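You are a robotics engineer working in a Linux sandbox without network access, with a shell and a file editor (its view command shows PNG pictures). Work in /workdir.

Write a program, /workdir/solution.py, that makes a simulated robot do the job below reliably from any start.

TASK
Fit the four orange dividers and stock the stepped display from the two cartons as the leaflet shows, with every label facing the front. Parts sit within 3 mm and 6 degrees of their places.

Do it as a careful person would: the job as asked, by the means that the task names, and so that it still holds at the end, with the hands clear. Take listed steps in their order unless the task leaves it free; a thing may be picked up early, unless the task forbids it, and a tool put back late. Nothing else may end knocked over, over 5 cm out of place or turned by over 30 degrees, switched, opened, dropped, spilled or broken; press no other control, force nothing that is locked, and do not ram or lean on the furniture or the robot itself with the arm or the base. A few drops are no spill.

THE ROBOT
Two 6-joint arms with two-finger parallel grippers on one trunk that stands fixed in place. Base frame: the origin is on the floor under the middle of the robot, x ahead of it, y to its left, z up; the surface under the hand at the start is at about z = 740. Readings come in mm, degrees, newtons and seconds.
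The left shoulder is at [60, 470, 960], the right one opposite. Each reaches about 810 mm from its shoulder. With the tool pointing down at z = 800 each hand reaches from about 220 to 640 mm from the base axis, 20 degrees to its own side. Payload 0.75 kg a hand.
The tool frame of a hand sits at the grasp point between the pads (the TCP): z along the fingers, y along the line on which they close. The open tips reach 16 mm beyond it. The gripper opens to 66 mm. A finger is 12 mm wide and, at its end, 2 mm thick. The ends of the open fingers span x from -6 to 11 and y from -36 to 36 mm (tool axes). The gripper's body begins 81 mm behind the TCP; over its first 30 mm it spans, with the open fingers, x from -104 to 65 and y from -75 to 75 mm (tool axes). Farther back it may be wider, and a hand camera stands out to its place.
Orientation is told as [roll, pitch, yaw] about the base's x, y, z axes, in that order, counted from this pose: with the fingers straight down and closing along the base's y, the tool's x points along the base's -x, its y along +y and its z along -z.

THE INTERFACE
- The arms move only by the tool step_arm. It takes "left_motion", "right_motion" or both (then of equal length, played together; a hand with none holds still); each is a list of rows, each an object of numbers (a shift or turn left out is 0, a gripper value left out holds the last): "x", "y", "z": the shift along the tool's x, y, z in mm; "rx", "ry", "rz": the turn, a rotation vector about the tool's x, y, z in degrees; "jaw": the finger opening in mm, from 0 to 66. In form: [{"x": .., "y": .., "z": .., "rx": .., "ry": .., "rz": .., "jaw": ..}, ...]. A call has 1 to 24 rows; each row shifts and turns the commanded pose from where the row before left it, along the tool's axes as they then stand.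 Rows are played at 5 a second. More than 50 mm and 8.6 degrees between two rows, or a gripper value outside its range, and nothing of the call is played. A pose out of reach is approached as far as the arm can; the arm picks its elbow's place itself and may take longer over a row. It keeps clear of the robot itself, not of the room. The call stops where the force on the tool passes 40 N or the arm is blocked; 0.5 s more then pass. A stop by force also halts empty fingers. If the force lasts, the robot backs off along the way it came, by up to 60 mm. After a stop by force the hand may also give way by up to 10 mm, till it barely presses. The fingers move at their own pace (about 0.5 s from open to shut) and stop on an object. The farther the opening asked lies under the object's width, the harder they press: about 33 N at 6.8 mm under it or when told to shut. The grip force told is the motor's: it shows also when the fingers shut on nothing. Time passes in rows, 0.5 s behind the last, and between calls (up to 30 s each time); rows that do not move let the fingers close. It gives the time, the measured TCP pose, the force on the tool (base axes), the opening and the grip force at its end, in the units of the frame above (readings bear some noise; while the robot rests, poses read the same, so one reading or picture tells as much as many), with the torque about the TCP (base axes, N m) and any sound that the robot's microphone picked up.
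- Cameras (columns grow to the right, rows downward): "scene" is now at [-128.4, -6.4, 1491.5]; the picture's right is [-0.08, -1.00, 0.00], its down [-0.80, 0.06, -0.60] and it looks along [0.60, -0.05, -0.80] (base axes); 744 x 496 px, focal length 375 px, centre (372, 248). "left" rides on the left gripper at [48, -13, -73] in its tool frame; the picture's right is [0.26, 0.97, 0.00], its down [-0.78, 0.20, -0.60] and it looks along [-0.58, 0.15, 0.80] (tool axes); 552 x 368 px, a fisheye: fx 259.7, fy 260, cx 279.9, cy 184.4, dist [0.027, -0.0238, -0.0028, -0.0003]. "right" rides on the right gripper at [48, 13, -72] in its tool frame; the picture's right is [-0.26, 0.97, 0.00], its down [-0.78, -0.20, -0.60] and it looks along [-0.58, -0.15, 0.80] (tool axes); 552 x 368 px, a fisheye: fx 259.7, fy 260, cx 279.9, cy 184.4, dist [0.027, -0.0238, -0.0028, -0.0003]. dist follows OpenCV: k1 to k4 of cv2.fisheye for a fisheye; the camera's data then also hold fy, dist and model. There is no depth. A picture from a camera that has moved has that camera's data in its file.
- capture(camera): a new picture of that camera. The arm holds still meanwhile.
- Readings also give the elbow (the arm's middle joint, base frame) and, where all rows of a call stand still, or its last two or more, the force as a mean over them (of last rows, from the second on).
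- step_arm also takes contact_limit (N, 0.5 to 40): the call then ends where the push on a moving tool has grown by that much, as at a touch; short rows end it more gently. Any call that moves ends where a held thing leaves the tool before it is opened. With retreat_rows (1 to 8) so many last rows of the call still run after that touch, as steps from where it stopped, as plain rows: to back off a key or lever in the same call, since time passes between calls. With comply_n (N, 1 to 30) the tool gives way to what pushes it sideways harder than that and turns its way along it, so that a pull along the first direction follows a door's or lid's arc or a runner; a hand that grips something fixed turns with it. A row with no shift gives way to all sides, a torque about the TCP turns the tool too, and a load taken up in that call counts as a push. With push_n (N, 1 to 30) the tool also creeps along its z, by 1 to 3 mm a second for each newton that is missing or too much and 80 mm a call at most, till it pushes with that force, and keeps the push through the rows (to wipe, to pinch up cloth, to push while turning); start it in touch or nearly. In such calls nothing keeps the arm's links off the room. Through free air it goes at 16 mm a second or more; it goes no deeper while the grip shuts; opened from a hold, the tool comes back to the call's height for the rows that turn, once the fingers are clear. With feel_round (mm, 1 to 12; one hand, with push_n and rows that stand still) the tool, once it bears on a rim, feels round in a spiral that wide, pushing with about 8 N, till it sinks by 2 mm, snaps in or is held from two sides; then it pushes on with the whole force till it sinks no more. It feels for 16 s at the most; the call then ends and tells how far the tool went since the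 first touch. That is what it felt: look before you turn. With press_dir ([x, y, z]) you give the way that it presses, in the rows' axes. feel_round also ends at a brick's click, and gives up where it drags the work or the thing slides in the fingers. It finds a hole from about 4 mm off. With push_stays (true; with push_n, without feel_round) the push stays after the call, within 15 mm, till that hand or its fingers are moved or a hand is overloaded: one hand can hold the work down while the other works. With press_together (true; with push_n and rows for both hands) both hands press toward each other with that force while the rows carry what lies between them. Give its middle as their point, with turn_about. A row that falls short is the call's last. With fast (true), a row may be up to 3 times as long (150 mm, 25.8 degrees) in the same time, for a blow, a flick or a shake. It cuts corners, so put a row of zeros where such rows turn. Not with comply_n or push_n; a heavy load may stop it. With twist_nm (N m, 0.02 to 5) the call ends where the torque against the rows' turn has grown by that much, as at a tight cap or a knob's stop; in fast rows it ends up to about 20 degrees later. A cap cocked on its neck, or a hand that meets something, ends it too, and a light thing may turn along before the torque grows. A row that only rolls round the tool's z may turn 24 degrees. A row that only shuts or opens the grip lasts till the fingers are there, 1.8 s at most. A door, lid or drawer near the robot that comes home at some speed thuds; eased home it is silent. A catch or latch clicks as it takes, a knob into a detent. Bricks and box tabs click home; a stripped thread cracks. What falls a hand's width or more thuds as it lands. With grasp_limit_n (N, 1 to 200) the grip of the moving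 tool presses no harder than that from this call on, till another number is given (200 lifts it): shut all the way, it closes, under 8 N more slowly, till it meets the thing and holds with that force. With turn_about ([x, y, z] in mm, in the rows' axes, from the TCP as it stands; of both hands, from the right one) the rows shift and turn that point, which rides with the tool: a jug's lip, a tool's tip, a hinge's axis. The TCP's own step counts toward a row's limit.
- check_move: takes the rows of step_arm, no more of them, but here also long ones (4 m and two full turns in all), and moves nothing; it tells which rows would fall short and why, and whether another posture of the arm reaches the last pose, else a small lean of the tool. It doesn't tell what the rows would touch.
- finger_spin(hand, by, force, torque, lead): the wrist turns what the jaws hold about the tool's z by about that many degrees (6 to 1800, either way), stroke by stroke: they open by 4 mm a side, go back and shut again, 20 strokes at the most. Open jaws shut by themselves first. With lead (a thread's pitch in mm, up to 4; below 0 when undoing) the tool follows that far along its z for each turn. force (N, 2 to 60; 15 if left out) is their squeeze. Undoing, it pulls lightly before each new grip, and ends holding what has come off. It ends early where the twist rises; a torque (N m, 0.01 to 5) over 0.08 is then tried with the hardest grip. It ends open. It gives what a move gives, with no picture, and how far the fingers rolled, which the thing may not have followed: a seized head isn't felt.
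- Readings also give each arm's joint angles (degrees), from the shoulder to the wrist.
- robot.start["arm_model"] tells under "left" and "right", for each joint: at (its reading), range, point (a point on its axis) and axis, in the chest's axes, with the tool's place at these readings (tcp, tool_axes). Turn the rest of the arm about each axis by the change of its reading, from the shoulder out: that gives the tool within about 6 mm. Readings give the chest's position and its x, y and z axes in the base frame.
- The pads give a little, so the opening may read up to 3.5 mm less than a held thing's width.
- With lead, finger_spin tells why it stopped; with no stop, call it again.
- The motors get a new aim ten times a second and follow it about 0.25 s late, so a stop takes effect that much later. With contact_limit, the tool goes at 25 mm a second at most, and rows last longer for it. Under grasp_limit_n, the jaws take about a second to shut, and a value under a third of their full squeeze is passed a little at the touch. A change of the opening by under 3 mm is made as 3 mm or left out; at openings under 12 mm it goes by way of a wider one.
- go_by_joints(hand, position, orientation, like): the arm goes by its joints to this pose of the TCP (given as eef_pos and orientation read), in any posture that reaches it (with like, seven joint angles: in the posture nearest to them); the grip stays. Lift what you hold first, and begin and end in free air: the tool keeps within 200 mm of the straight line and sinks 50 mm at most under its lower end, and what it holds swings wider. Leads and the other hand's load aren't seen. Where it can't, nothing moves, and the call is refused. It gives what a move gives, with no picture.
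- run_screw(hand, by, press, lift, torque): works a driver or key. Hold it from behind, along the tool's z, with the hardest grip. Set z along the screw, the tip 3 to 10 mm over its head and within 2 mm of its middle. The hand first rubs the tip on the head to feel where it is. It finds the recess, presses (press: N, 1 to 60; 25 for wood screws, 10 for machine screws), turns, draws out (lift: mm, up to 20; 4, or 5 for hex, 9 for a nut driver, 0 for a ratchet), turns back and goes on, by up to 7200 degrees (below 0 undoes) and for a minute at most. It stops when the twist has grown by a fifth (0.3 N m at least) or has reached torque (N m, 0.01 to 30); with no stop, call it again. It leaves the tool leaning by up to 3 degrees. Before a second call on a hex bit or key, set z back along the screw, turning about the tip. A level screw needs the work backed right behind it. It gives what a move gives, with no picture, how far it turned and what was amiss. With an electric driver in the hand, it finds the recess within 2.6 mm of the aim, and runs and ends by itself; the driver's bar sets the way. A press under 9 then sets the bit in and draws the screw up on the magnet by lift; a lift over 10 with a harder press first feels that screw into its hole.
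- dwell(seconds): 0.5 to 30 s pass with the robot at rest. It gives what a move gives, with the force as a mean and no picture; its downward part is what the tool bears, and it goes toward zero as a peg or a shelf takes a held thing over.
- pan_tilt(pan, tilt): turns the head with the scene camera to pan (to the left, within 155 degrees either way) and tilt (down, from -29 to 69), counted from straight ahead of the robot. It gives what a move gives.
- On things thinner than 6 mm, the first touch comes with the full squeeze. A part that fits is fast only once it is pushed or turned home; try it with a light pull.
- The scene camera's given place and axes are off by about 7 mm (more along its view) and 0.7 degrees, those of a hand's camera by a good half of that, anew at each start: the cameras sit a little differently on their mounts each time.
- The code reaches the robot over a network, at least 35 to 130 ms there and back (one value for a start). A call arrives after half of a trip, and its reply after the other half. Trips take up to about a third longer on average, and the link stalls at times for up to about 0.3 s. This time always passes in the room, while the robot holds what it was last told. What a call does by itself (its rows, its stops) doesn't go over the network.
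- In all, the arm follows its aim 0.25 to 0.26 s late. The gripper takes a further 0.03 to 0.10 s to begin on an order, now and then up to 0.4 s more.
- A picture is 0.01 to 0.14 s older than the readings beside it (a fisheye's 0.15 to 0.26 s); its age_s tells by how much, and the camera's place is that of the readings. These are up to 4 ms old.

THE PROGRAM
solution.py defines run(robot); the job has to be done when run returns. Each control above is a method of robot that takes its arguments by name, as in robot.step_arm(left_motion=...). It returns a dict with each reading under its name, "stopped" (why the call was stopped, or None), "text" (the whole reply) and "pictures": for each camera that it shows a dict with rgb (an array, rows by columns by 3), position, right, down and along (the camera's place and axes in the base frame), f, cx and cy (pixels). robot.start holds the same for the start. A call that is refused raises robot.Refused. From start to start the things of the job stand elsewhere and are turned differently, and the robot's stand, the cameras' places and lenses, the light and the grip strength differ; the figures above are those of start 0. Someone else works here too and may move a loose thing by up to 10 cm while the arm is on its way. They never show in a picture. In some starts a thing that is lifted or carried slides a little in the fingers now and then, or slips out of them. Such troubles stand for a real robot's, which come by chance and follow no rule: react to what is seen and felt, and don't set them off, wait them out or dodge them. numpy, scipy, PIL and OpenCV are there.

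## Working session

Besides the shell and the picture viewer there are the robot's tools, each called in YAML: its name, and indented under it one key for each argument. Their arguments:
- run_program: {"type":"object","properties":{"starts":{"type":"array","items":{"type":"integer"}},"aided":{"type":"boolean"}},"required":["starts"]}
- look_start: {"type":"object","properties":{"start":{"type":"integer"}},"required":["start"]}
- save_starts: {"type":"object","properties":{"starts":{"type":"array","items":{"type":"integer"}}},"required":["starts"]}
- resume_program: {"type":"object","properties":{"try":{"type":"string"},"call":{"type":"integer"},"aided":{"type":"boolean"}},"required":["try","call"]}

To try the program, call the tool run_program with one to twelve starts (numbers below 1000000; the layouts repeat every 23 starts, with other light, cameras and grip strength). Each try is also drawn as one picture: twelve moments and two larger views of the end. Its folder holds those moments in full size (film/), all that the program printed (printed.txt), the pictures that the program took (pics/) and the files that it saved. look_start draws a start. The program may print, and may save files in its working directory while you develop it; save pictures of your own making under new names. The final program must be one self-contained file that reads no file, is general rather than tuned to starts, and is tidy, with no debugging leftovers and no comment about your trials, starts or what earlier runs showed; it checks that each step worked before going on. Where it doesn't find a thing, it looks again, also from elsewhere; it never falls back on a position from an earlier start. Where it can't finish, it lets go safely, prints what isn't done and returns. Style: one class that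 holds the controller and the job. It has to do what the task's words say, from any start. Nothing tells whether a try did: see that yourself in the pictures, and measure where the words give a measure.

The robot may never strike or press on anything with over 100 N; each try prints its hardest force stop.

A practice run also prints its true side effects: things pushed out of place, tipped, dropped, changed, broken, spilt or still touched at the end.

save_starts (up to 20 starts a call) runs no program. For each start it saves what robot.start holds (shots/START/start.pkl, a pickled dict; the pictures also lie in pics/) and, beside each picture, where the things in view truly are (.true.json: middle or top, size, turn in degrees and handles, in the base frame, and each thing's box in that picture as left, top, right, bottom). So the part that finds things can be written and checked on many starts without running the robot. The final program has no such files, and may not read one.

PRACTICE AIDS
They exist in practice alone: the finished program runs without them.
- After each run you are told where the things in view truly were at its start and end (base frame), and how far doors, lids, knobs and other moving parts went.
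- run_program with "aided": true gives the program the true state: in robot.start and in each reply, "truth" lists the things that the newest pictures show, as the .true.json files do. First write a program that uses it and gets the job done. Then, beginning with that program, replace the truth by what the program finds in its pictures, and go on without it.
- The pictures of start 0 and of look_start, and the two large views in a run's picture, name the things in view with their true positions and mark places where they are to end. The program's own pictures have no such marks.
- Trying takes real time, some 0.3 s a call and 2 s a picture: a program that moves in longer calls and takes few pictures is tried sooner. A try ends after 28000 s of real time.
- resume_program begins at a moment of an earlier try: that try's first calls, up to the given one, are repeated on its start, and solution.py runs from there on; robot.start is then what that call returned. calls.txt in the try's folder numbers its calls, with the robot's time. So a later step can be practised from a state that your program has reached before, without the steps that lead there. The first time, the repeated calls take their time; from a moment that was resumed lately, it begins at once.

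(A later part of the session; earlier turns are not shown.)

```bash
cd /workdir/w; cat p5_arm.py p6_plan.py p7_robot.py
```

```text
# ------------------------------------------------------------------ the arms

SIDES = {'left': 1, 'right': -1}
LINKS = ((0, 0, 0), (0, 0, 0), (60, 0, 300), (0, 0, 200), (0, 0, 100), (0, 0, 70), (0, 0, 129.8))
AXES = np.array([Z, Y, Y, Z, Y, Z, Z])
UPPER_ARM, FOREARM, HAND = np.hypot(60, 300), 300.0, 199.8
CRANK = np.degrees(np.arctan2(60, 300))
# Weight (N) and its centre for the link behind each joint.
WEIGHTS = np.array([0, 9.8, 7.4, 0, 1.2, 5.9])
CENTRES = np.array([(0, 0, 0, 1), (20, 0, 200, 1), (0, 0, 130, 1), (0, 0, 0, 1), (0, 0, 50, 1), (-15, 0, 30, 1)])
COMMAND_RANGE = ((-170, -90, 14, -170, 7, -172), (170, 69.9, 160, 170, 124, 172))


def shoulder(hand):
    return np.array([60.0, 470 * SIDES[hand], 960])


def chain(hand, joints):
    """The frames behind the six joints, and last that of the tool."""
    frames = [pose(shoulder(hand))]
    for link, axis, angle in zip(LINKS, AXES, [*joints, 0]):
        frames.append(frames[-1] @ pose(link, axis * angle))
    return np.array(frames[1:])


def loads(frames, carried=0.0):
    """The torque (N m) that the weight of the arm and of what it carries puts on each joint."""
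    centres = np.einsum('jab,jb->ja', frames[:6, :3], CENTRES)
    levers = (np.triu(WEIGHTS * np.ones((6, 1)))[..., None] * (centres - frames[:6, None, :3, 3])).sum(1)
    levers += carried * (frames[6, :3, 3] - frames[:6, :3, 3])
    axes = np.einsum('jab,jb->ja', frames[:6, :3, :3], AXES[:6])
    return (levers[:, 0] * axes[:, 1] - levers[:, 1] * axes[:, 0]) / 1000


def wrist_of(tool):
    return tool[..., :3, 3] - HAND * tool[..., :3, 2]


def joints_for(hand, tool):
    """Joint angles for one tool pose or many; the arm is straight where it can't reach."""
    x, y, z = np.moveaxis(wrist_of(tool) - shoulder(hand), -1, 0)
    waist = np.arctan2(y, x)
    elbow = np.arccos(np.clip((x * x + y * y + z * z - UPPER_ARM ** 2 - FOREARM ** 2) / (2 * UPPER_ARM * FOREARM), -1, 1))
    upper = np.arctan2(np.hypot(x, y), z) - np.arctan2(FOREARM * np.sin(elbow), UPPER_ARM + FOREARM * np.cos(elbow))
    out = np.stack([np.cos(waist), np.sin(waist), 0 * waist], -1)
    along = out * np.sin(upper + elbow)[..., None] + Z * np.cos(upper + elbow)[..., None]
    across = np.cross(Z, out)
    m = np.stack([np.cross(across, along), across, along], -2) @ tool[..., :3, :3]
    angles = [waist, upper, elbow, np.arctan2(m[..., 1, 2], m[..., 0, 2]),
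              np.arccos(np.clip(m[..., 2, 2], -1, 1)), np.arctan2(m[..., 2, 1], -m[..., 2, 0])]
    return np.degrees(np.stack(angles, -1)) + [0, -CRANK, CRANK, 0, 0, 0]


def tool_pose(place, azimuth, pitch, roll=0.0):
    """Fingers down, leant forward by pitch and sideways by roll, then turned to the azimuth."""
    return pose(place, Z * azimuth) @ pose(turn=X * roll) @ pose(turn=Y * (180 - pitch))


def pulled_in(hand, tool):
    """The tool pose moved level toward the shoulder as far as the arm's reach asks."""
    arm = wrist_of(tool) - shoulder(hand)
    room = np.sqrt(max(590 ** 2 - arm[2] ** 2, 1)) - max(0, -0.2 * arm[2])
    return shifted(tool, -unit(arm * [1, 1, 0]) * max(0, norm(arm[:2]) - room))


def strain(joints):
    """A cost that grows toward the joints' limits, the straight elbow and the straight wrist."""
    room = np.minimum(joints - [-120, -50, 21, -135, 13, -160], [120, 69.3, 150, 135, 120, 160] - joints)
    return np.where(room.min(-1) > 0, np.exp(-np.abs(room) / [5, 4, 8, 25, 10, 15]).sum(-1), np.inf)


# The joints stick: at rest each lies within a band about its aim, set off and widened by its load.
def sag(torques):
    return np.array([0, -0.8, 1.5, 0, -0.2, 0]) + torques * [0, 0.18, -0.52, 0.6, 1.0, 0]


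def drag(torques):
    return np.array([0.13, 0.2, 0.1, 0.25, 0.15, 0.25]) + np.abs(torques) * [0, 0.095, 0.13, 0.3, 0.4, 0]


def skin(xs, ys, zs, spacing=13):
    """Points on the faces of a block."""
    points = block(*(np.linspace(low, high, int((high - low) / spacing) + 2) for low, high in (xs, ys, zs)))
    return points[(np.isin(points[:, 0], xs)) | np.isin(points[:, 1], ys) | np.isin(points[:, 2], zs)]


HAND_SKIN = np.vstack([skin((-20, 23), (-75, 75), (-103, -80), 10), skin((23, 65), (-24, 24), (-92, -68), 10),
                       skin((-104, -30), (-25, 25), (-138, -100)), skin((-38, 38), (-38, 38), (-220, -103), 20)])
ARM_SKIN = skin((-35, 35), (-35, 35), (60, 300), 35)
FINGER_SKIN = FINGERS[1].edge[::3]


def arm_points(frames, jaw):
    finger = FINGER_SKIN + Y * jaw / 2
    return np.vstack([carry(frames[-1], np.vstack([finger, finger * [1, -1, 1], HAND_SKIN])), carry(frames[2], ARM_SKIN)])


def cheapest_way(costs):
    """The nodes from the first to the second along the cheapest edges; None if there is no way."""
    total, before = dijkstra(np.where(np.isfinite(costs), costs, 0), indices=0, return_predecessors=True)
    way = [1]
    while np.isfinite(total[1]) and way[-1]:
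        way.append(before[way[-1]])
    return way[::-1] if np.isfinite(total[1]) else None


# ------------------------------------------------------------------ how things are held and where they go

OPEN, LIFT, STAND_OFF = 66, 42, 50
PITCHES = (0, 12, 24, 35, 45, 53, 60, 66, 72)


def grasps_at(spot, width, cost=0.0, azimuths=range(-180, 180, 10), pitches=PITCHES, roll=0, slope=90):
    """Poses of the tool in a thing's frame; the hand comes along its fingers, or at the slope if that is steeper."""
    return [Record(tool=tool_pose(spot, azimuth, pitch, roll), width=width, cost=cost + abs(pitch - 25) / 50,
                   away=pose(turn=Y * max(pitch - slope, 0))[:3, :3] @ -Z)
            for azimuth in azimuths for pitch in pitches]


def backed(tool, grasp, distance=STAND_OFF):
    return tool @ pose(grasp.away * distance)


def kind(form, name, weight, squeeze, grasps, period=360):
    form.name, form.weight, form.squeeze, form.grasps, form.period = name, weight, squeeze, grasps, period
    form.tools = np.array([[grasp.tool, backed(grasp.tool, grasp), shifted(grasp.tool, Z * LIFT / 2)] for grasp in grasps])


kind(TALC, 'talc', 1.5, 20, grasps_at((0, 0, 156), 44))
kind(CAN, 'can', 1.2, 18, grasps_at((0, 0, 116), 49, 0.1) + grasps_at((0, 0, 88), 49, -0.1, pitches=PITCHES[3:]))
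kind(GEL, 'gel', 1.5, 18, grasps_at((0, 0, 128), 30, 0.2) + grasps_at((0, 0, 78), 52, 0, pitches=PITCHES[3:]))
kind(TUB, 'tub', 0.6, 12, grasps_at((0, 0, 78), 51))
kind(GLUE, 'glue', 0.8, 15, grasps_at((0, 0, 84), 19))
kind(BOX, 'toothpaste', 1.0, 10, [grasp for side in (1, -1) for grasp in (
    grasps_at((0, 0, 28), 40, 0.0, (90 * side,), PITCHES[:4])
    + grasps_at((-4.4, 0, 36), 42, 0.3, (90 * side,), (0, 12, 24), -14 * side))])
kind(DIVIDER, 'divider', 0.15, 30, [grasp for x, cost, pitches in ((0, 0, PITCHES[:5]), (-18, 0.2, PITCHES[2:]), (-30, 0.5, PITCHES[4:]))
                                    for grasp in grasps_at((x, 0, 37), 4, cost, (0,), pitches, slope=30)], 180)

# The leaflet's steps in their order: what goes where, in the display's frame.
STEPS = (
    [(DIVIDER, BACK[0], y, BACK[1] + 1) for y in SLOTS],
    [(DIVIDER, FRONT[0], y, FRONT[1] + 1) for y in SLOTS],
    [(form, BACK[0], y, BACK[1]) for form, y in ((TALC, 168.6), (TALC, 79.8), (CAN, -9.9), (CAN, -85.1), (GEL, -171.8))],
    [(BOX, FRONT[0], 124.2, FRONT[1])],
    [(BOX, FRONT[0], 124.2, FRONT[1] + 34)],
    [(form, FRONT[0], y, FRONT[1]) for form, y in ((TUB, -9.9), (TUB, -85.1), (GLUE, -171.8))])


# ------------------------------------------------------------------ the robot and its job

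# What is calibrated: the display's x, y, z and heading, and for each arm its joints' offsets,
# their give under load and the camera's seat on the hand.
OWN = {'left': slice(4, 19), 'right': slice(19, 34)}
ERROR_SPREAD = np.array([15, 15, 2, 1.5] + [1, 1, 1, 2.5, 2.5, 2.5, 0.1, 0.2, 0.4, 4, 4, 4, 0.4, 0.4, 0.4] * 2)
SIGHTING_NOISE = np.diag(np.square([0.25, 0.25, 0.25, 0.06, 0.06, 0.06]))
# Views for the calibration: ahead of and beside the display's origin, height, azimuth inward, pitch.
CALIBRATION_VIEWS = ((-70, 130, 240, 10, 0), (-30, 40, 165, 0, 0), (20, 170, 180, 50, 0), (0, 0, 150, 40, 25),
                     (-70, 60, 125, -20, 15), (-50, 120, 120, 0, 40), (10, 50, 130, 70, 35), (-40, 20, 115, 0, 55))


class Trouble(Exception):
    """A step did not work out."""


class Stocker:
    def __init__(self, robot):
        self.robot = robot
        self.arms = {hand: Record(bias=np.zeros(6), doubt=1, way=np.zeros(6), held=None, parked=False) for hand in SIDES}
        self.errors, self.sightings = np.zeros(len(ERROR_SPREAD)), []
        self.display = Record(shape=DISPLAY, pose=pose((520, 0, TABLE)))
        self.display_guess = self.display.pose
        self.things = []
        self.note(robot.start)
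        for hand, arm in self.arms.items():
            arm.aim = arm.read
            arm.mount = inverse(arm.read) @ make_view(robot.start['pictures'][hand]).pose

    # -------------------------------------------------------------- where the hands truly are

    def note(self, reply):
        for hand, arm in self.arms.items():
            turn = Rotation.from_euler('xyz', reply[hand + '_orientation'], degrees=True).as_matrix()
            arm.read = pose(reply[hand + '_eef_pos'], turn * [-1, 1, -1])
            arm.jaw = reply[hand + '_grip_width']

    def slack(self, hand, torques, errors):
        """True joint angles less the read ones."""
        own = errors[OWN[hand]]
        return own[:6] + torques * [0, own[6], own[7], own[8], own[8], 0]

    def tool(self, hand, read=None, errors=None):
        joints = joints_for(hand, self.arms[hand].read if read is None else read)
        torques = loads(chain(hand, joints))
        return chain(hand, joints + self.slack(hand, torques, self.errors if errors is None else errors))[-1]

    def misfit(self, sighting, errors):
        """How far a camera was seen to be from where the calibration puts it."""
        mount = nudged(self.arms[sighting.hand].mount, errors[OWN[sighting.hand]][9:])
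        if sighting.read is None:
            return difference(mount, sighting.camera)
        display = nudged(self.display_guess, np.r_[errors[:3], 0, 0, errors[3]])
        return difference(self.tool(sighting.hand, sighting.read, errors) @ mount, display @ sighting.camera)

    def learn(self, hand, read, camera, evidence):
        """Adds a camera pose as seen against the display, or with no reading against the fingers."""
        sighting = Record(hand=hand, read=read, camera=camera,
                          weight=np.linalg.solve(np.eye(6) + evidence @ SIGHTING_NOISE, evidence))
        self.sightings.append(sighting)
        for each in self.sightings if len(self.sightings) % 8 == 0 else [sighting]:
            now = self.misfit(each, self.errors)
            each.rates = np.zeros((6, len(self.errors)))
            for k in np.r_[:4, OWN[each.hand]]:
                each.rates[:, k] = (now - self.misfit(each, self.errors + 0.01 * np.eye(len(self.errors))[k])) / 0.01
        for _ in range(2):
            matrix, vector = np.diag(1 / ERROR_SPREAD ** 2), -self.errors / ERROR_SPREAD ** 2
            for each in self.sightings:
                off = self.misfit(each, self.errors)
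                trust = 1 / (1 + off @ each.weight @ off / 30) if hasattr(each, 'settled') else 1
                matrix += trust * each.rates.T @ each.weight @ each.rates
                vector += trust * each.rates.T @ each.weight @ off
            self.errors = self.errors + np.linalg.solve(matrix, vector)
            sighting.settled = True
        self.display.pose = nudged(self.display_guess, np.r_[self.errors[:3], 0, 0, self.errors[3]])

    # -------------------------------------------------------------- pictures

    def fingers(self, hand, tool):
        return [Record(shape=form, pose=tool @ pose(Y * side * self.arms[hand].jaw / 2)) for side, form in FINGERS.items()]

    def snap(self, hand):
        """A picture by the hand's camera, posed by the calibration."""
        view, arm = make_view(self.robot.capture(camera=hand)['pictures'][hand]), self.arms[hand]
        view.hand, view.read = hand, view.pose @ inverse(arm.mount)
        view.tool = self.tool(hand, view.read)
        view.pose = view.guess = view.tool @ nudged(arm.mount, self.errors[OWN[hand]][9:])
        view.firm = firmness(0.5, 0.5, 0.5, 0.12, 0.12, 0.12)
        view.blockers = self.fingers(hand, view.tool)
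        return view

    def sight_fingers(self, hand):
        view = self.snap(hand)
        view.pose = view.guess = inverse(view.tool) @ view.pose
        view.firm, view.blockers = firmness(5, 5, 5, 0.4, 0.4, 0.4), []
        fingers = self.fingers(hand, np.eye(4))
        shifts = spread(*[np.arange(-12, 12.1, 1.5)] * 3)
        scores = sum(edge_scores(view, one, [other], np.array([shifted(one.pose, -shift) for shift in shifts]), 4)
                     for one, other in (fingers, fingers[::-1]))
        view.pose = shifted(view.pose, shifts[scores.argmax()])
        fit([view], fingers, [], fingers, (8, 8, 8, 5, 5, 5, 3, 3, 3, 2, 2))
        if min(finger.match for finger in fingers) > 0.3:
            self.learn(hand, None, view.pose, view.evidence / 2)
        return fingers

    def sight_display(self, hand):
        view = self.snap(hand)
        scenery, outcomes = self.obstacles(), []
        known = sum(s.hand == hand and s.read is not None for s in self.sightings)
        starts = [view.pose]
        if known < 3:
            eye, span = view.pose[:3, 3], np.linspace(-1, 1, 15) * (3 if known else 7)
            options = np.array([nudged(self.display.pose, np.r_[0, 0, 0, a, b, c], eye)
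                                for a in span for b in span for c in span[::2]])
            starts += [self.display.pose @ inverse(option) @ view.pose for option in likely_displays(view, options)]
        for view.guess in starts:
            view.pose, view.firm = view.guess, firmness(8, 8, 8, 2, 2, 2)
            fit([view], [self.display], [], scenery, (9, 9, 6, 6, 3, 3, 2, 2))
            outcomes.append((self.display.match, view.pose, view.evidence))
        match, camera, evidence = max(outcomes, key=lambda outcome: outcome[0])
        if match > 0.45:
            self.learn(hand, view.read, inverse(self.display.pose) @ camera, evidence)
        return match

    # -------------------------------------------------------------- moving

    def send(self, hand, aims, jaw=None, rest=0, **options):
        """Plays poses as the motors count them, then rests for some rows."""
        arm, rows = self.arms[hand], []
        for aim in aims:
            step = difference(arm.aim, aim)
            count = int(max(norm(step[:3]) / 49, norm(step[3:]) / 8.4)) + 1
            for _ in range(count):
                local = step.reshape(2, 3) @ arm.aim[:3, :3] / count
                rows.append(dict(zip(('x', 'y', 'z', 'rx', 'ry', 'rz'), local.ravel().tolist())))
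                arm.aim = nudged(arm.aim, step / count)
        rows += [{'x': 0.0} for _ in range(rest if rows or rest else 1)]
        if jaw is not None:
            rows[0]['jaw'] = float(np.clip(jaw, 0, OPEN))
        for first in range(0, len(rows), 24):
            reply = self.robot.step_arm(**{hand + '_motion': rows[first:first + 24]}, **options)
            self.note(reply)
            if reply['stopped'] or 'out of reach' in reply['text']:
                arm.aim = arm.read
                print(reply['text'][:400])  # DEV
                raise Trouble(f"the {hand} arm stopped: {reply['stopped'] or 'out of reach'}")

    def follow(self, hand, path, jaw=None, rest=2, free=True):
        """Takes the arm through true joint angles, leading each joint by what holds it back.

        What is left of the error after a move in free air goes into the lead of the next.
        """
        arm, aims, start = self.arms[hand], [], self.joints(hand)
        for before, joints in zip([start, *path], path):
            torques = loads(chain(hand, joints), arm.held.shape.weight if arm.held else 0)
            arm.way = np.clip(arm.way + (joints - before) / 0.25, -1, 1)
            lead = drag(torques) * arm.way - sag(torques) - self.slack(hand, torques, self.errors) + arm.bias
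            aims.append(chain(hand, np.clip(joints + lead, *COMMAND_RANGE))[-1])
        self.send(hand, aims, jaw, rest)
        arm.doubt = min(arm.doubt + 0.2 + np.abs(path[-1] - start).max() / 20, 2)
        if rest and free:
            gain = arm.doubt / (arm.doubt + 1)
            arm.bias = np.clip(arm.bias + gain * (path[-1] - self.joints(hand)), -2, 2)
            arm.doubt *= 1 - gain

    def glide(self, hand, *goals, stride=9, jaw=None, rest=2, free=True):
        """Takes the tool along straight lines."""
        poses = [self.tool(hand)]
        for goal in goals:
            start, step = poses[-1], difference(poses[-1], goal)
            count = int(max(norm(step[:3]), 3 * norm(step[3:])) / stride) + 1
            poses += [between(start, goal, share) for share in np.arange(1, count + 1) / count]
        self.follow(hand, joints_for(hand, np.array(poses[1:])), jaw, rest, free)

    def strain(self, hand, tools):
        return strain(joints_for(hand, tools) - self.errors[OWN[hand]][:6])

    def joints(self, hand):
        return joints_for(hand, self.tool(hand))

    def obstacles(self, *but):
        shelf = Record(shape=FURNITURE, pose=self.display.pose)
        return [shelf, self.display] + [thing for thing in self.things if not any(thing is other for other in but)]

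    def clearance(self, hand, joints, jaw, obstacles, load=None):
        """The least gap between the room and the arm with what it carries (points in the tool's frame)."""
        frames = chain(hand, joints)
        points = arm_points(frames, jaw)
        if load is not None:
            points = np.vstack([points, carry(frames[-1], load)])
        return gaps(points, obstacles + [BASE]).min()

    def swing(self, hand, start, goal, jaw, obstacles, load):
        """Joint angles from start to goal in steps that are the shorter the closer things are, and the risk."""
        shift = norm(chain(hand, goal)[-1][:3, 3] - chain(hand, start)[-1][:3, 3])
        length = max(shift, 4 * np.abs(goal - start).max(), 8 * np.abs(goal - start)[:2].max(), 1)
        path, share, risk = [], 0, 0
        while share < 1:
            gap = self.clearance(hand, start + share * (goal - start), jaw, obstacles, load)
            stride = min(np.clip(0.8 * gap, 7, 32), 12 + share * length, 5 + 0.5 * (1 - share) * length)
            risk += stride * (40 * np.exp(-gap / 6) if gap > 1 or not path else 1000)
            share = min(1, share + stride / length)
            path.append(start + share * (goal - start))
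        return path, length + risk

    def travel(self, hand, goal, jaw=None, rest=2):
        """Takes the tool, and what it holds, to a pose by the clearest way."""
        arm, here = self.arms[hand], self.tool(hand)
        obstacles, arm.parked = self.obstacles(arm.held), False
        load = None if arm.held is None else carry(arm.held.in_hand, arm.held.shape.edge[::4])
        width = arm.jaw if jaw is None else max(jaw, arm.jaw)
        nodes = [here, goal] + [pulled_in(hand, shifted(end, Z * rise - X * back)) for end in (here, goal)
                                for rise in (0, 45, 95, 150, 230) for back in (0, 90) if rise or back]
        joints = joints_for(hand, np.array(nodes))
        costs = 60 + norm(np.array(nodes)[:, None, :3, 3] - np.array(nodes)[:, :3, 3])
        costs[:, 2:][:, ~np.isfinite(self.strain(hand, np.array(nodes[2:])))] = np.inf
        paths = {}
        while (way := cheapest_way(costs)) and (fresh := [edge for edge in zip(way, way[1:]) if edge not in paths]):
            for a, b in fresh:
                paths[a, b], cost = self.swing(hand, joints[a], joints[b], width, obstacles, load)
                costs[a, b] = 60 + cost
        if not way or costs[way[:-1], way[1:]].sum() > 8000:
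            raise Trouble(f'the {hand} hand has no clear way')
        for edge in zip(way, way[1:]):
            self.follow(hand, paths[edge], jaw, rest if edge[1] == 1 else 0)

    def park(self, hand):
        if not self.arms[hand].parked:
            self.travel(hand, tool_pose((320, 590 * SIDES[hand], 1050), 0, 0), rest=0)
            self.arms[hand].parked = True

    def visit(self, hand, goal, jaw=None):
        """Travels with the other arm out of the way, and comes to rest for a picture."""
        self.park('left' if hand == 'right' else 'right')
        self.travel(hand, goal, jaw, rest=3)

    # -------------------------------------------------------------- getting to know the place

    def find_display(self):
        self.robot.pan_tilt(pan=0, tilt=44)
        view = make_view(self.robot.capture(camera='scene')['pictures']['scene'])
        options = np.array([pose((x, y, TABLE), Z * turn) for x in range(420, 660, 3)
                            for y in range(-200, 201, 6) for turn in (-6, -3, 0, 3, 6)])
        outcomes = []
        for option in likely_displays(view, options):
            view.pose, view.firm = view.guess, firmness(5, 5, 5, 0.4, 0.4, 0.4)
            display = Record(shape=DISPLAY, pose=option, guess=option, firm=firmness(30, 30, 0.01, 0.01, 0.01, 4))
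            fit([view], [display], [display], [display], (5, 5, 3, 3, 2, 2))
            outcomes.append(display)
        best = max(outcomes, key=lambda outcome: outcome.match)
        if best.match < 0.35:
            raise Trouble('the display is not in sight')
        self.display.pose = self.display_guess = best.pose
        return best.match

    def calibrate(self, hand):
        side = SIDES[hand]
        self.travel(hand, tool_pose((340, 200 * side, 1020), -20 * side, -10))
        for jaw in (OPEN, 40, 14):
            self.send(hand, [], jaw, rest=2)
            self.sight_fingers(hand)
        for ahead, beside, height, azimuth, pitch in CALIBRATION_VIEWS:
            spot = self.display.pose @ tool_pose((ahead, beside * side, height), -azimuth * side, pitch)
            self.travel(hand, pulled_in(hand, spot), jaw=OPEN, rest=3)
            self.sight_display(hand)
        self.park(hand)
```

```bash
cd /workdir/w; cat p8_job.py rec.py e6.py mk.sh
```

```text
    # -------------------------------------------------------------- looking at a thing

    def look(self, hand, thing, span, any_heading=False):
        """Finds a standing thing in a new picture; tells whether it is where it was thought to be."""
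        view = self.snap(hand)
        if norm(thing.pose[:2, 3] - carry(self.display.pose, DISPLAY.middle)[:2]) < 230:
            fit([view], [self.display], [], self.obstacles(), (3, 2, 2))
        found = locate(view, thing, self.obstacles(), span, any_heading)
        if found.match < 0.3 and found.label < 0.65:
            return False
        if any_heading:
            thing.known = found.label > 0.6 or not thing.shape.labels
        thing.pose = found.pose
        if thing.shape.period == 180 or thing.shape is CAN and any_heading:
            toward = thing.pose[:3, 3] - shoulder(hand)
            if (thing.pose[:3, 0] @ toward if thing.shape is CAN else thing.pose[0, 0]) < 0:
                thing.pose = turned(thing.pose, 180)
        return True

    def viewpoints(self, thing):
        """Hands and poses from which to see a thing, each with its cost and the spots on the thing that it sees."""
        form, scenery = thing.shape, self.obstacles()
        sides = ring(np.arange(0, 360, 15), 1, 1)
        spots = np.array([(*side * form.high[:2], form.high[2] * share) for side in sides for share in (0.2, 0.35, 0.5)])
        normals = np.repeat(np.c_[sides, np.zeros(len(sides))], 3, 0)
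        if form in (BOX, DIVIDER):
            spots[:, 2], normals[:] = form.high[2], Z
        spots, normals = carry(thing.pose, spots), normals @ thing.pose[:3, :3].T
        middle, out = carry(thing.pose, form.middle), []
        for hand, mount in MOUNTS.items():
            for azimuth, pitch, distance in spread(range(-100, 101, 20), (-10, 0, 12), (150, 185, 220)):
                tool = tool_pose((0, 0, 0), azimuth, pitch)
                eye = middle - distance * (tool @ mount)[:3, 2]
                tool = shifted(tool, eye - (tool @ mount)[:3, 3])
                cost = self.strain(hand, tool) / 4 + distance / 300 + 0.2 * self.arms[hand].parked
                if np.isfinite(cost):
                    facing = (normals * unit(eye - spots)).sum(1) > 0.35
                    clear = cast(eye, unit(spots - eye), scenery)[0] > norm(spots - eye) - 8
                    out.append(Record(hand=hand, tool=tool, cost=cost, sees=facing & clear))
        return out, 1 - 0.6 * normals[:, 0]

    def inspect(self, thing):
        """Looks at a thing from above and from several sides, till its place and its front are known."""
        options, interest = self.viewpoints(thing)
        seen = False
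        for _ in range(4):
            options.sort(key=lambda option: option.cost - 1.5 * (option.sees @ interest / 20) ** 0.5)
            while options and self.clearance(options[0].hand, joints_for(options[0].hand, options[0].tool),
                                             OPEN, self.obstacles()) < 16:
                options.pop(0)
            if not options:
                break
            best = options.pop(0)
            self.visit(best.hand, best.tool, OPEN)
            seen = self.look(best.hand, thing, 8 if seen else 15, any_heading=True) or seen
            if thing.known:
                break
            interest = interest * np.where(best.sees, 0.15, 1)
        if not seen:
            raise Trouble(f'the {thing.shape.name} is not where it was')

    def watch_load(self, hand):
        """Sees how the held thing sits in the fingers."""
        thing, view = self.arms[hand].held, self.snap(hand)
        thing.pose = view.tool @ thing.in_hand
        scenery = self.obstacles(thing)
        if norm(thing.pose[:2, 3] - carry(self.display.pose, DISPLAY.middle)[:2]) < 230:
            fit([view], [self.display], [], scenery + [thing], (3, 2, 2))
        thing.pose = locate_held(view, thing, scenery).pose
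        thing.in_hand = inverse(view.tool) @ thing.pose

    # -------------------------------------------------------------- planning

    def stations(self, thing):
        """Poses on the free table at which a thing can be set down and taken anew."""
        spots = [(x, y, TABLE) for x in (280, 340, 400) for y in range(-300, 301, 75)]
        others = [self.display] + self.obstacles(thing)[2:]
        spots = [spot for spot in spots if gaps(spot + Z[None] * 10, others, 200)[0] > 45 + norm(thing.shape.high[:2])]
        return [] if thing.shape is DIVIDER else [pose(spot, Z * turn) for spot in spots for turn in range(-180, 180, 20)]

    def room(self, hand, thing, tool, grasp, jaw):
        """The least gap between the hand and other things as it comes to a thing or leaves it."""
        poses = np.array([tool, backed(tool, grasp, STAND_OFF / 2), backed(tool, grasp), shifted(tool, Z * LIFT / 2)])
        return min(self.clearance(hand, joints, jaw, self.obstacles(thing)) for joints in joints_for(hand, poses))

    def opening(self, hand, thing, tool, grasp):
        """The opening that keeps the fingers farthest from both the thing and its neighbours."""
        jaws = np.minimum(grasp.width + np.array([10, 14, 18, 24]), OPEN)
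        return max(jaws, key=lambda jaw: min((jaw - grasp.width) / 2, self.room(hand, thing, tool, grasp, jaw) + jaw / 100))

    def plan(self, thing, goal, direct=True):
        """The first leg of the cheapest way to take a thing to its goal, directly or by a station on the table."""
        form = thing.shape
        frames = np.array([thing.pose, goal] + self.stations(thing))
        options = [(hand, grasp) for hand in SIDES for grasp in form.grasps]
        costs = np.full((len(frames), len(options)), np.inf)
        for rows in (slice(2), slice(2, None)):
            for hand, columns in zip(SIDES, np.split(np.arange(len(options)), 2)):
                useful = np.isfinite(costs[:2, columns]).any(0) | (rows.stop == 2)
                strains = self.strain(hand, frames[rows, None, None] @ form.tools[useful]) @ (1, 0.25, 0.25)
                costs[rows, columns[useful]] = strains + np.array([grasp.cost / 2 for grasp in form.grasps])[useful]
        useful = np.flatnonzero(np.isfinite(costs[:2]).any(0))
        options, costs, checked = [options[k] for k in useful], costs[:, useful], set()
        while options:
            first, second = costs[0] + costs[1:], costs[1] + costs[1:]
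            totals = first.min(1) + np.r_[0 if direct else np.inf, second[1:].min(1) + 1.5]
            best = totals.argmin()
            if not np.isfinite(totals[best]):
                break
            there, onward = first[best].argmin(), second[best].argmin()
            fresh = {(0, there), (best + 1, there)} | ({(best + 1, onward), (1, onward)} if best else set())
            if fresh <= checked:
                hand, grasp = options[there]
                return Record(thing=thing, hand=hand, grasp=grasp, target=frames[best + 1], last=not best, cost=totals[best])
            for row, column in fresh - checked:
                hand, grasp = options[column]
                gap = self.room(hand, thing, frames[row] @ grasp.tool, grasp, grasp.width + 11)
                costs[row, column] += np.inf if gap < 2.5 else max(0, 11 - gap) ** 2 / 35
            checked |= fresh
        return None

    # -------------------------------------------------------------- taking and setting down

    def pick(self, hand, thing, grasp):
        arm, form = self.arms[hand], thing.shape
        tool = thing.pose @ grasp.tool
        self.visit(hand, backed(tool, grasp), self.opening(hand, thing, tool, grasp))
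        if not self.look(hand, thing, 5):
            raise Trouble(f'the {form.name} is not where it was')
        tool = thing.pose @ grasp.tool
        self.glide(hand, backed(tool, grasp, 0.6 * STAND_OFF), stride=7)
        for again in range(4):
            self.glide(hand, backed(tool, grasp, 8), tool, stride=5 if again else 8)
            miss = difference(self.tool(hand), tool)[:3] @ tool[:3, :3]
            self.trace('reach', miss.round(1))  # DEV
            if np.all(np.abs(miss) < (2.5, 1.5, 2.5)):
                break
        self.send(hand, [], 0, rest=7, grasp_limit_n=form.squeeze)
        if abs(arm.jaw - grasp.width + 1.5) > (6 if grasp.width > 10 else 2.2):
            raise Trouble(f'the fingers closed to {arm.jaw} mm on the {form.name}')
        here = self.tool(hand)
        arm.held, thing.in_hand = thing, inverse(here) @ thing.pose
        thing.in_hand[1, 3] -= carry(thing.in_hand, grasp.tool[:3, 3])[1]
        thing.grip = grasp.tool[:3, 3]
        self.glide(hand, shifted(here, Z * LIFT / 2), pulled_in(hand, shifted(here, Z * LIFT)), rest=0)

    def holding(self, hand, grasp, target):
        """The tool pose that sets the held thing upright on the target, or leaning where the hand has no room for that."""
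        thing, planned = self.arms[hand].held, target @ grasp.tool
        exact, jaw = target @ inverse(thing.in_hand), self.arms[hand].jaw + 10
        wanted = min(self.room(hand, thing, planned, grasp, jaw) - 2, 6)
        for share in (0, 0.25, 0.5, 0.75, 1):
            tool = nudged(exact, np.r_[0, 0, 0, share * difference(exact, planned)[3:] * [1, 1, 0]], target[:3, 3])
            tool[2, 3] += target[2, 3] + thing.shape.low[2] - carry(tool @ thing.in_hand, thing.shape.corners)[:, 2].min()
            if np.isfinite(self.strain(hand, tool)) and self.room(hand, thing, tool, grasp, jaw) > wanted:
                break
        return tool

    def put(self, hand, grasp, target, tolerance):
        """Sets the held thing down, and lifts it again till it lands within the tolerance or in its slot."""
        thing, planned = self.arms[hand].held, target @ grasp.tool
        slot = SLOT_DEPTH if thing.shape is DIVIDER else 0
        self.visit(hand, pulled_in(hand, shifted(planned, Z * LIFT)))
        self.glide(hand, shifted(planned, Z * (slot + 14)), rest=3)
        self.watch_load(hand)
        tool, offset = self.holding(hand, grasp, target), np.zeros(3)
        self.glide(hand, shifted(tool, Z * (slot + 6)), stride=4)
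        for hop in range(14):
            rises = ([slot + 7] if hop else []) + [slot + 2, slot - 7 if slot else -2]
            self.glide(hand, *(shifted(tool, offset + Z * rise) for rise in rises), stride=4.6, free=False)
            miss = (tool @ thing.in_hand - self.tool(hand) @ thing.in_hand)[:3, 3]
            self.trace('hop', miss.round(1), difference(self.tool(hand), tool)[3:].round(1))  # DEV
            if -miss[2] < slot - 3 if slot else -miss[2] < 2.5 and norm(miss[:2]) < tolerance + 0.1 * hop:
                break
            offset[:2] += 0.5 * miss[:2]
            offset[2] = 0 if slot else np.clip(offset[2] + 0.5 * miss[2], -4, 0)
        else:
            raise Trouble(f'the {thing.shape.name} does not come to rest in its place')
        if slot:
            self.glide(hand, shifted(tool, offset / 2 - Z * 4), stride=4, free=False)
            self.trace('seat', (tool @ thing.in_hand - self.tool(hand) @ thing.in_hand)[:3, 3].round(1))  # DEV
        self.release(hand, grasp, target)

    def release(self, hand, grasp, target):
        arm = self.arms[hand]
        thing, here = arm.held, self.tool(hand)
        left_at = here @ thing.in_hand
        thing.pose = pose((*left_at[:2, 3], target[2, 3]), Z * heading(left_at))
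        self.send(hand, [], self.opening(hand, thing, here, grasp), rest=3)
        arm.held = None
        self.glide(hand, backed(here, grasp), rest=3)

    # -------------------------------------------------------------- the job

    def is_home(self, thing, place, slack):
        off = difference(self.display.pose @ place.pose, thing.pose)
        return norm(off[:2]) < 3 * slack and abs(off[2]) < 3 and abs(wrapped(off[5], thing.shape.period)) < 6 * slack

    def choose(self, place):
        """Gives the place one of the free things of its kind, so that the others can reach their places too."""
        places = [other for other in self.places if other.shape is place.shape and other.thing is None]
        taken = [other.thing for other in self.places]
        free = [thing for thing in self.things if thing.shape is place.shape and thing not in taken]
        if not free:
            raise Trouble(f'no {place.shape.name} is in sight')
        costs = np.zeros((len(places), len(free)))
        for row, column in np.ndindex(costs.shape if len(free) > 1 else (0, 0)):
            leg = self.plan(free[column], self.display.pose @ places[row].pose)
            costs[row, column] = (leg.cost if leg else 30) * (1.5 if places[row] is place else 1) - 100 * (places[row] is place)
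        pairs = dict(zip(*linear_sum_assignment(costs)))
        place.thing = free[pairs[places.index(place)]]

    def make_room(self, thing):
        """Plans to set aside a neighbour that may keep the hand from a thing."""
        taken = [place.thing for place in self.places]
        near = [other for other in self.things if hasattr(other.shape, 'grasps') and other not in taken
                and norm(other.pose[:2, 3] - thing.pose[:2, 3]) < 150]
        for other in sorted(near, key=lambda other: other.pose[0, 3] / 2 + norm(other.pose[:2, 3] - thing.pose[:2, 3])
                            - other.shape.high[2]):
            place = next(place for place in self.places if place.shape is other.shape and place.thing is None)
            if leg := self.plan(other, self.display.pose @ place.pose, direct=False):
                return leg
        raise Trouble(f'the {thing.shape.name} cannot be brought to its place')

    def fill(self, place):
        if place.thing is None:
            self.choose(place)
        thing, correction = place.thing, np.zeros(6)
        for attempt in range(6):
            if not thing.known:
                self.inspect(thing)
            goal = self.display.pose @ place.pose
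            leg = self.plan(thing, nudged(goal, correction)) or self.make_room(thing)
            self.trace('leg', leg)  # DEV
            self.pick(leg.hand, leg.thing, leg.grasp)
            self.put(leg.hand, leg.grasp, leg.target, 0.7 if leg.last else 8)
            if leg.last:
                if not self.look(leg.hand, thing, 5):
                    raise Trouble(f'the {place.shape.name} is not where it was set down')
                if self.is_home(thing, place, 0.6):
                    return
                correction += np.clip(difference(thing.pose, goal), -3, 3) * [0.6, 0.6, 0, 0, 0, 0.6]
        raise Trouble(f'the {place.shape.name} does not stay in its place')

    def list_places(self):
        """The places in the leaflet's order, and within each of its steps the farthest first."""
        def distance(place):
            return min(norm((self.display.pose @ place.pose)[:2, 3] - shoulder(hand)[:2]) for hand in SIDES)

        steps = [[Record(shape=form, pose=pose(spot), thing=None) for form, *spot in step] for step in STEPS]
        self.places = [place for step in steps for place in sorted(step, key=distance, reverse=True)]


import pickle, time, io, glob, os, traceback
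np.set_printoptions(suppress=True, precision=2, linewidth=200)
SHAPES = {k: v for k, v in list(globals().items()) if isinstance(v, Record) and hasattr(v, 'planes')}
class Pk(pickle.Pickler):
    def persistent_id(s, o):
        if isinstance(o, Record):
            for k, v in SHAPES.items():
                if v is o: return k
            if hasattr(o, 'planes'): return 'F1' if o is FINGERS[1] else 'F-1' if o is FINGERS[-1] else None
    def reducer_override(s, o):
        if type(o) is Record: return types_ns, (), vars(o)
        return NotImplemented
from argparse import Namespace as types_ns
class Up(pickle.Unpickler):
    def persistent_load(s, k): return FINGERS[int(k[1:])] if k in ('F1', 'F-1') else SHAPES[k]
    def find_class(s, m, n): return Record if n == 'Namespace' else super().find_class(m, n)
def dumps(o): f = io.BytesIO(); Pk(f).dump(o); return f.getvalue()
def loads_(b): return Up(io.BytesIO(b)).load()
class Rec:
    """records all calls"""
    def __init__(s, robot): s.r = robot; s.start = robot.start; s.Refused = robot.Refused; s.log = [('start', {}, robot.start)]; s.truth = robot.start.get('truth'); s.base = 0
    def __getattr__(s, name):
        def call(**k):
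            rep = getattr(s.r, name)(**k); s.log.append((name, k, rep))
            if rep.get('truth'): s.truth = rep['truth']
            return rep
        return call
    @property
    def n(s): return len(s.log) - 1 + s.base
NAMES = {'shelf divider': DIVIDER, 'divider rest': REST, 'shallow carton': CARTON, 'baby talc bottle': TALC, 'body spray can': CAN, 'blue gel bottle': GEL,
         'mint toothpaste box': BOX, 'cotton swab tub': TUB, 'school glue bottle': GLUE}
def from_truth(tr):
    return [Record(shape=NAMES[t['name']], pose=pose((*t['centre'][:2], t['foot_top_z'][0]), (0, 0, t['yaw'] + 90)), known=False, tilt=t['tilt'], centre=t['centre']) for t in tr if t['name'] in NAMES]
def vs_truth(r, form, frame):
    c = [t for t in from_truth(r.truth or []) if t.shape is form]
    if not c: return ''
    mid = carry(frame, Z * form.high[2] / 2); t = min(c, key=lambda t: norm(t.centre - mid))
    return 'true-est %s yaw %.1f tilt %d z0 %d' % ((t.centre - mid).round(1), wrapped(heading(t.pose) - heading(frame), form.period), t.tilt, t.pose[2, 3])
_locate, _held = locate, locate_held
LAST = Record()
def locate(*a): LAST.found = _locate(*a); return LAST.found
def locate_held(*a): LAST.found = _held(*a); return LAST.found
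class Dev(Stocker):
    looks, states = [], {}
    def state(s): return dumps({k: v for k, v in vars(s).items() if k != 'robot'})
    def mark(s): Dev.states[s.robot.n] = s.state()
    def trace(s, tag, *a):
        if tag == 'leg':
            l = a[0]; g = l.grasp.tool; T = l.target @ g
            a = (l.thing.shape.name, l.hand, 'pitch %.0f az %.0f' % (np.degrees(np.arccos(-g[2, 2])), heading(T @ pose(turn=Y * 180))), g[:3, 3], 'to', l.target[:3, 3].round(), l.last, round(l.cost, 1), 't', round(time.time() - T0))
            print('#%d' % s.robot.n, end=' ')
        else: print('     ', end='')
        print(tag, *a)
    def keep(s, kind, hand, thing, args, before):
        Dev.looks.append(dict(kind=kind, hand=hand, index=s.things.index(thing), args=args, state=before, n=s.robot.n, after=thing.pose))
    def look(s, hand, thing, span, any_heading=False):
        b = s.state(); ok = super().look(hand, thing, span, any_heading); f = LAST.found; s.keep('look', hand, thing, (span, any_heading), b)
        home = [p for p in s.places if p.thing is thing]; off = difference(s.display.pose @ home[0].pose, thing.pose) if home else [99]
        print('   #%d look %s %s m %.2f l %.2f' % (s.robot.n, thing.shape.name, ok, f.match, f.label), vs_truth(s.robot, thing.shape, f.pose), 'OFF %s' % off[[0, 1, 2, 5]].round(1) if norm(off[:3]) < 20 else '')
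        return ok
    def watch_load(s, hand):
        thing = s.arms[hand].held; b = s.state(); old = thing.in_hand; out = super().watch_load(hand); s.keep('held', hand, thing, (), b)
        print('   #%d held jaw %.1f m %.2f moved %s lean %.1f' % (s.robot.n, s.arms[hand].jaw, LAST.found.match, difference(old @ pose(thing.grip), thing.in_hand @ pose(thing.grip)).round(1), lean(thing.pose)), vs_truth(s.robot, thing.shape, thing.pose))
        return out
    def fill(s, place): s.mark(); return super().fill(place)
    def pick(s, *a): s.mark(); return super().pick(*a)
    def put(s, *a): s.mark(); return super().put(*a)
T0 = time.time()
def session(robot, body, resume=None):
    r = Rec(robot)
    if resume:
        s = Dev.__new__(Dev); L = pickle.load(open(glob.glob('/workdir/runs/%s*/log.pkl' % resume[0])[0], 'rb')); vars(s).update(loads_(L['states'][resume[1]])); s.robot = r; r.base = resume[1]
    else: s = Dev(r)
    try: body(r, s)
    except Exception: traceback.print_exc(file=sys.stdout)
    finally:
        s.mark(); print('calls', r.n, 'time', round(time.time() - T0))
        for _, _, rep in r.log:
            for p in (rep.get('pictures') or {}).values(): p['rgb'] = cv2.imencode('.png', np.asarray(p['rgb']))[1]
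        pickle.dump(dict(log=r.log, base=r.base, looks=Dev.looks, states=Dev.states), open('log.pkl', 'wb'))
import sys
def body(r, s):
    if not hasattr(s, 'places'):
        for h in SIDES: s.park(h)
        print('display', s.find_display(), s.display.pose[:3, 3]); s.things = from_truth(r.truth); print(len(s.things))
        if not any(t.shape is REST for t in s.things):
            d = [t for t in s.things if t.shape is DIVIDER]; s.things.append(Record(shape=REST, pose=pose((*np.mean([t.pose[:2, 3] for t in d], 0), 740), d[0].pose[:3, :3])))
        s.things = [t for t in s.things if t.shape is not CARTON]
        for f, rel in ((GEL, pose((0, -45, 4), (0, 0, 70))), (GLUE, None)):
            if f is GEL: s.things.append(Record(shape=CARTON, pose=[t for t in s.things if t.shape is f][0].pose @ inverse(rel)))
        s.things.append(Record(shape=CARTON, pose=max([t for t in s.things if t.shape is TALC], key=lambda t: heading(t.pose)).pose @ inverse(pose((80, 45, 4), (0, 0, 35)))))
        for t in s.things:
            if t.shape is DIVIDER and t.pose[0, 0] < 0: t.pose = turned(t.pose, 180)
        for h in SIDES: s.calibrate(h)
        print('errors', s.errors); s.list_places()
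    for p in s.places:
        if not getattr(p, 'done', False):
            try: s.fill(p)
            except Trouble as e:
                print('TROUBLE', e)
                if any(a.held for a in s.arms.values()) or 'set down' not in str(e): raise
            p.done = True
    for h in SIDES: s.park(h)
def run(robot): session(robot, body, RESUME)
RESUME = None
#!/bin/bash
# usage: mk.sh tail.py  -> ../solution.py
cd /workdir/w; cat p[1-8]_*.py "$@" > ../solution.py; python3 -m py_compile ../solution.py && wc -l ../solution.py
```

```bash
cd /workdir/w; cat dev.py see.py dry.py; ls ../runs/013_start0 ../runs/013_start0/film
```

```text
import sys, pickle, glob, json, os, time
exec(compile(''.join(open(_f).read() for _f in sorted(glob.glob(os.path.dirname(os.path.abspath(__file__))+'/p[1-8]_*.py'))),'/workdir/solution.py','exec'))
np.set_printoptions(suppress=True, precision=2, linewidth=170)
def loadpic(f):
    f=f[:-4] if f.endswith('.png') else f
    d=json.load(open(f+'.json')); d['rgb']=cv2.imread(f+'.png')[:,:,::-1].copy(); return d
def save(n,im): cv2.imwrite(n,np.ascontiguousarray(im[...,::-1]))
def show(view,things,others=None,sc=2,g=.7,flip=True,roi=None):
    im=np.clip(view.image/np.percentile(view.image[...,1],97)*.9,0,1)**g*255
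    im=cv2.resize(im.astype(np.uint8),None,fx=sc,fy=sc,interpolation=cv2.INTER_CUBIC)
    for t in things:
        m=outline(view,t,[o for o in (things if others is None else others) if o is not t]); px=project(view,carry(t.pose,t.shape.edge[m.index]))
        if not len(px): continue
        off,ok=find_edges(view,px,m,2)
        for u,k in zip(px,ok): cv2.circle(im,tuple((((u+.5)*sc-.5)*16).round().astype(int).tolist()),12,(0,255,0) if k else (255,0,0),-1,cv2.LINE_AA,4)
    if roi is not None: im=im[int(roi[1]*sc):int(roi[3]*sc),int(roi[0]*sc):int(roi[2]*sc)]
    return np.ascontiguousarray(im[::-1,::-1]) if flip and view.dist is not None else im
def grid(ims,cols):
    H=max(i.shape[0] for i in ims); W=max(i.shape[1] for i in ims)
    ims=[cv2.copyMakeBorder(i,0,H-i.shape[0],0,W-i.shape[1],0) for i in ims]
    while len(ims)%cols: ims.append(np.zeros_like(ims[0]))
    return np.vstack([np.hstack(ims[i:i+cols]) for i in range(0,len(ims),cols)])
def edge_ids(form):
    """for each edge sample: the two corner indices (global) and the share between them"""
    out=np.zeros((len(form.edge),3)); base=0
    for k,(c,_) in enumerate(form.parts):
        for i in np.flatnonzero(form.owner==k):
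            d=c-form.edge[i]; u=unit(form.along[i]); t=d@u; on=norm(d-t[:,None]*u)<1e-4
            a=np.flatnonzero(on&(t<0)); b=np.flatnonzero(on&(t>0)); a=a[t[a].argmax()]; b=b[t[b].argmin()]
            out[i]=base+a,base+b,-t[a]/(t[b]-t[a])
        base+=len(c)
    return out[:,0].astype(int),out[:,1].astype(int),out[:,2]
def param_rates(make,p,form):
    """d(edge sample)/d(param): (n,3,k)"""
    a,b,t=edge_ids(form); C=form.corners; out=[]
    for k in range(len(p)):
        q=np.array(p,float); q[k]+=.01; D=(np.vstack([x[0] for x in make(q)])-C)/.01; out.append(D[a]*(1-t[:,None])+D[b]*t[:,None])
    return np.stack(out,-1)
def ori2R(o): return Rotation.from_euler('xyz', o, degrees=True).as_matrix() @ np.diag([-1.,1,-1])
def read_pose(rep,h): return pose(rep[h+'_eef_pos'],ori2R(rep[h+'_orientation']))
def truth_pose(t): return pose((*t['centre'][:2],t['foot_top_z'][0]),(0,0,t['yaw']+90))
def T_(shape,p,**k): return Record(shape=shape,pose=p,guess=p,**k)
class Fake:
    def __init__(s,start): s.start=start
def restore(run):
    L=pickle.load(open(glob.glob(f'../runs/{run}*/log.pkl')[0],'rb')); s=Stocker(Fake(L['log'][0][2]))
    for f in glob.glob(f'../runs/{run}*/recal.pkl'): L.update(pickle.load(open(f,'rb')))
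    s.errors,s.sightings,s.display_guess=L['errors'],L['sightings'],L['guess']; s.display.pose=L['display']
    def snap(n):
        s.note([r for k,_,r in L['log'][:n] if k!='capture'][-1]); s.robot.capture=lambda camera:L['log'][n][2]
        c=L['log'][n][1]['camera']
        return make_view(L['log'][n][2]['pictures'][c]) if c=='scene' else s.snap(c)
    L['caps']=[n for n,(k,a,_) in enumerate(L['log']) if k=='capture']
    return s,L,snap

def wire(im,view,T,parts,sc,col=(255,0,0)):
    for c in parts:
        f=shape([(c,BLACK)],1.5); px=project(view,carry(T,f.edge))
        for u in px: cv2.circle(im,tuple((((u+.5)*sc-.5)*16).round().astype(int).tolist()),8,col,-1,cv2.LINE_AA,4)
    return im

def names(): return {'shelf divider': DIVIDER, 'divider rest': REST, 'shallow carton': CARTON, 'baby talc bottle': TALC, 'body spray can': CAN, 'blue gel bottle': GEL,
         'mint toothpaste box': BOX, 'cotton swab tub': TUB, 'school glue bottle': GLUE}
def things_of(tr): return [T_(names()[t['name']],truth_pose(t),name=t['name']) for t in tr if t['name'] in names()]
def upright(view,centre,size,px=420,g=.8):
    """pinhole crop looking at centre, z up"""
    eye=view.pose[:3,3]; f=unit(centre-eye); r=unit(np.cross(f,Z)); d=np.cross(f,r); a=np.linspace(-size/2,size/2,px)
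    P=centre+a[None,:,None]*r+a[:,None,None]*d; im=lookup(view.image,project(view,P),cv2.INTER_CUBIC)
    return (np.clip(im/np.percentile(view.image[...,1],97)*.9,0,1)**g*255).astype(np.uint8)
def with_cartons(th):
    th=[t for t in th if t.name!='shallow carton']
    for n,rel in(('blue gel bottle',pose((0,-45,4),(0,0,70))),('baby talc bottle',pose((80,45,4),(0,0,35)))):
        t=[t for t in th if t.name==n][0]; th.append(T_(CARTON,t.pose@inverse(rel),name='shallow carton'))
    return th
_src=open(os.path.dirname(os.path.abspath(__file__))+'/rec.py').read()
exec(_src[:_src.index('class Rec:')])
def runlog(run):
    L=pickle.load(open(glob.glob(f'/workdir/runs/{run}*/log.pkl')[0],'rb'))
    return L
def picture(L,n):
    k,a,rep=L['log'][n-L.get('base',0)]; p=dict(rep['pictures'][a['camera']])
    if p['rgb'].ndim<3: p['rgb']=cv2.imdecode(p['rgb'],1)
    return a['camera'],p
def revive(L,state,n=None):
    s=Stocker.__new__(Stocker); vars(s).update(loads_(state)); s.robot=Record(capture=lambda camera:{'pictures':{camera:picture(L,n)[1]}}); s.trace=lambda *a:None
    return s
def aims_of(L):
    """per step_arm call: hand, commanded joints per row, read joints after"""
    log=L['log']; out=[]
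    if L.get('base'): st=loads_(L['states'][min(L['states'])]); aim={h:st['arms'][h].aim for h in SIDES}
    else: aim={h:read_pose(log[0][2],h) for h in SIDES}
    for n,(k,a,rep) in enumerate(log):
        if k!='step_arm': continue
        for h in SIDES:
            if h+'_motion' in a:
                P=[]
                for r in a[h+'_motion']: aim[h]=aim[h]@pose([r.get(c,0) for c in 'xyz'],[r.get(c,0) for c in('rx','ry','rz')]); P.append(aim[h])
                out.append(Record(n=n+L.get('base',0),hand=h,cmd=joints_for(h,np.array(P)),q=np.array(rep[h+'_joint angles'])[[0,1,3,4,5,6]],read=joints_for(h,read_pose(rep,h)),jaw=rep[h+'_grip_width'],stopped=rep['stopped'],force=np.array(rep[h+'_wrist_force']),time=rep['time'],text=rep['text']))
    return out
from dev import *
def replay(L,k):
    """redo a look; returns stocker, thing, view, found"""
    global locate, locate_held
    import dev
    s=revive(L,k['state'],k['n']); t=s.things[k['index']]; got=Record()
    a,b=dev.locate,dev.locate_held
    def w(f):
        def g(view,*x): got.view=view; got.found=f(view,*x); return got.found
        return g
    dev.locate,dev.locate_held=w(a),w(b); got.before=t.pose
    try: got.ok=s.look(k['hand'],t,*k['args']) if k['kind']=='look' else s.watch_load(k['hand'])
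    finally: dev.locate,dev.locate_held=a,b
    return s,t,got
def draw(s,t,got,sc=2,size=150,text=''):
    v=got.view; c=project(v,carry(got.found.pose,t.shape.middle)); x=int(np.clip(c[0]-size,0,552-2*size)); y=int(np.clip(c[1]-size,0,368-2*size)) if size<184 else 0
    im=show(v,[got.found],s.obstacles(t)+v.blockers,sc,roi=(x,y,x+2*size,y+2*size)); cv2.putText(im,text,(4,16),0,.55,(255,255,0),2); return im
if __name__=='__main__':
    L=runlog(sys.argv[1]); ims=[]; want=eval(sys.argv[2]); size=int(sys.argv[3]) if len(sys.argv)>3 else 120
    for k in L['looks']:
        if k['n'] in want:
            s,t,got=replay(L,k); f=got.found; ims.append(draw(s,t,got,240/size,size,'%d %s m%.2f l%.2f'%(k['n'],k['kind'],f.match,getattr(f,'label',0))))
            print(k['n'],difference(got.before,f.pose),np.sqrt(np.diag(f.doubt)))
    save('a.png',grid(ims,min(3,len(ims))))
from dev import *
LAY=pickle.load(open('lay.pkl','rb'))
PACK={'left':[(TALC,80,45,35),(TALC,80,-50,-50),(BOX,-10,0,0),(BOX,-85,0,0)],'right':[(CAN,85,45,60),(CAN,85,-45,-45),(GEL,0,-45,70),(TUB,0,45,-65),(TUB,-85,-45,40),(GLUE,-85,45,-55)]}
def world(n):
    st=pickle.load(open(f'../shots/{n}/start.pkl','rb')); s=Stocker(Fake(st)); s.display.pose=pose((*LAY[n][0][:2,3],740)); tr={}
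    for f in glob.glob(f'../shots/{n}/pics/*.true.json'):
        for t in json.load(open(f))['things']: tr[t['name'],tuple(t['centre'])]=t
    s.things=things_of(tr.values())
    for t in s.things:
        t.known=True
        if t.shape is DIVIDER and t.pose[0,0]<0: t.pose=turned(t.pose,180)
    try: s.things=with_cartons(s.things)
    except IndexError: pass
    return s
if __name__=='__main__':
  for n in eval(sys.argv[1]):
    s=world(n); s.list_places(); out=[]; t0=time.time()
    for p in s.places:
        s.choose(p); t=p.thing
        for k in range(5):
            try: leg=s.plan(t,s.display.pose@p.pose) or s.make_room(t)
            except Trouble as e: out.append(p.shape.name[:3].upper()+'-FAIL'); break
            g=leg.grasp.tool; T=leg.target@g
            out.append('%s:%s%d/%d%s(%.1f)'%(leg.thing.shape.name[:3],leg.hand[0],np.degrees(np.arccos(-g[2,2])).round(),g[2,3] if t.shape is not DIVIDER else g[0,3],'' if leg.last else '>',leg.cost)); leg.thing.pose=leg.target
            if leg.last: break
    print(n,s.display.pose[:2,3].round(),len(s.things),' '.join(out),'%.0fs'%(time.time()-t0),flush=True)
../runs/013_start0:
calls.txt
film
film.png
log.pkl
pics
printed.txt
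solution.py

../runs/013_start0/film:
00_0s.png
01_17s.png
02_49s.png
03_83s.png
04_116s.png
05_152s.png
06_194s.png
07_243s.png
08_312s.png
09_415s.png
10_517s.png
11_627s.png
```

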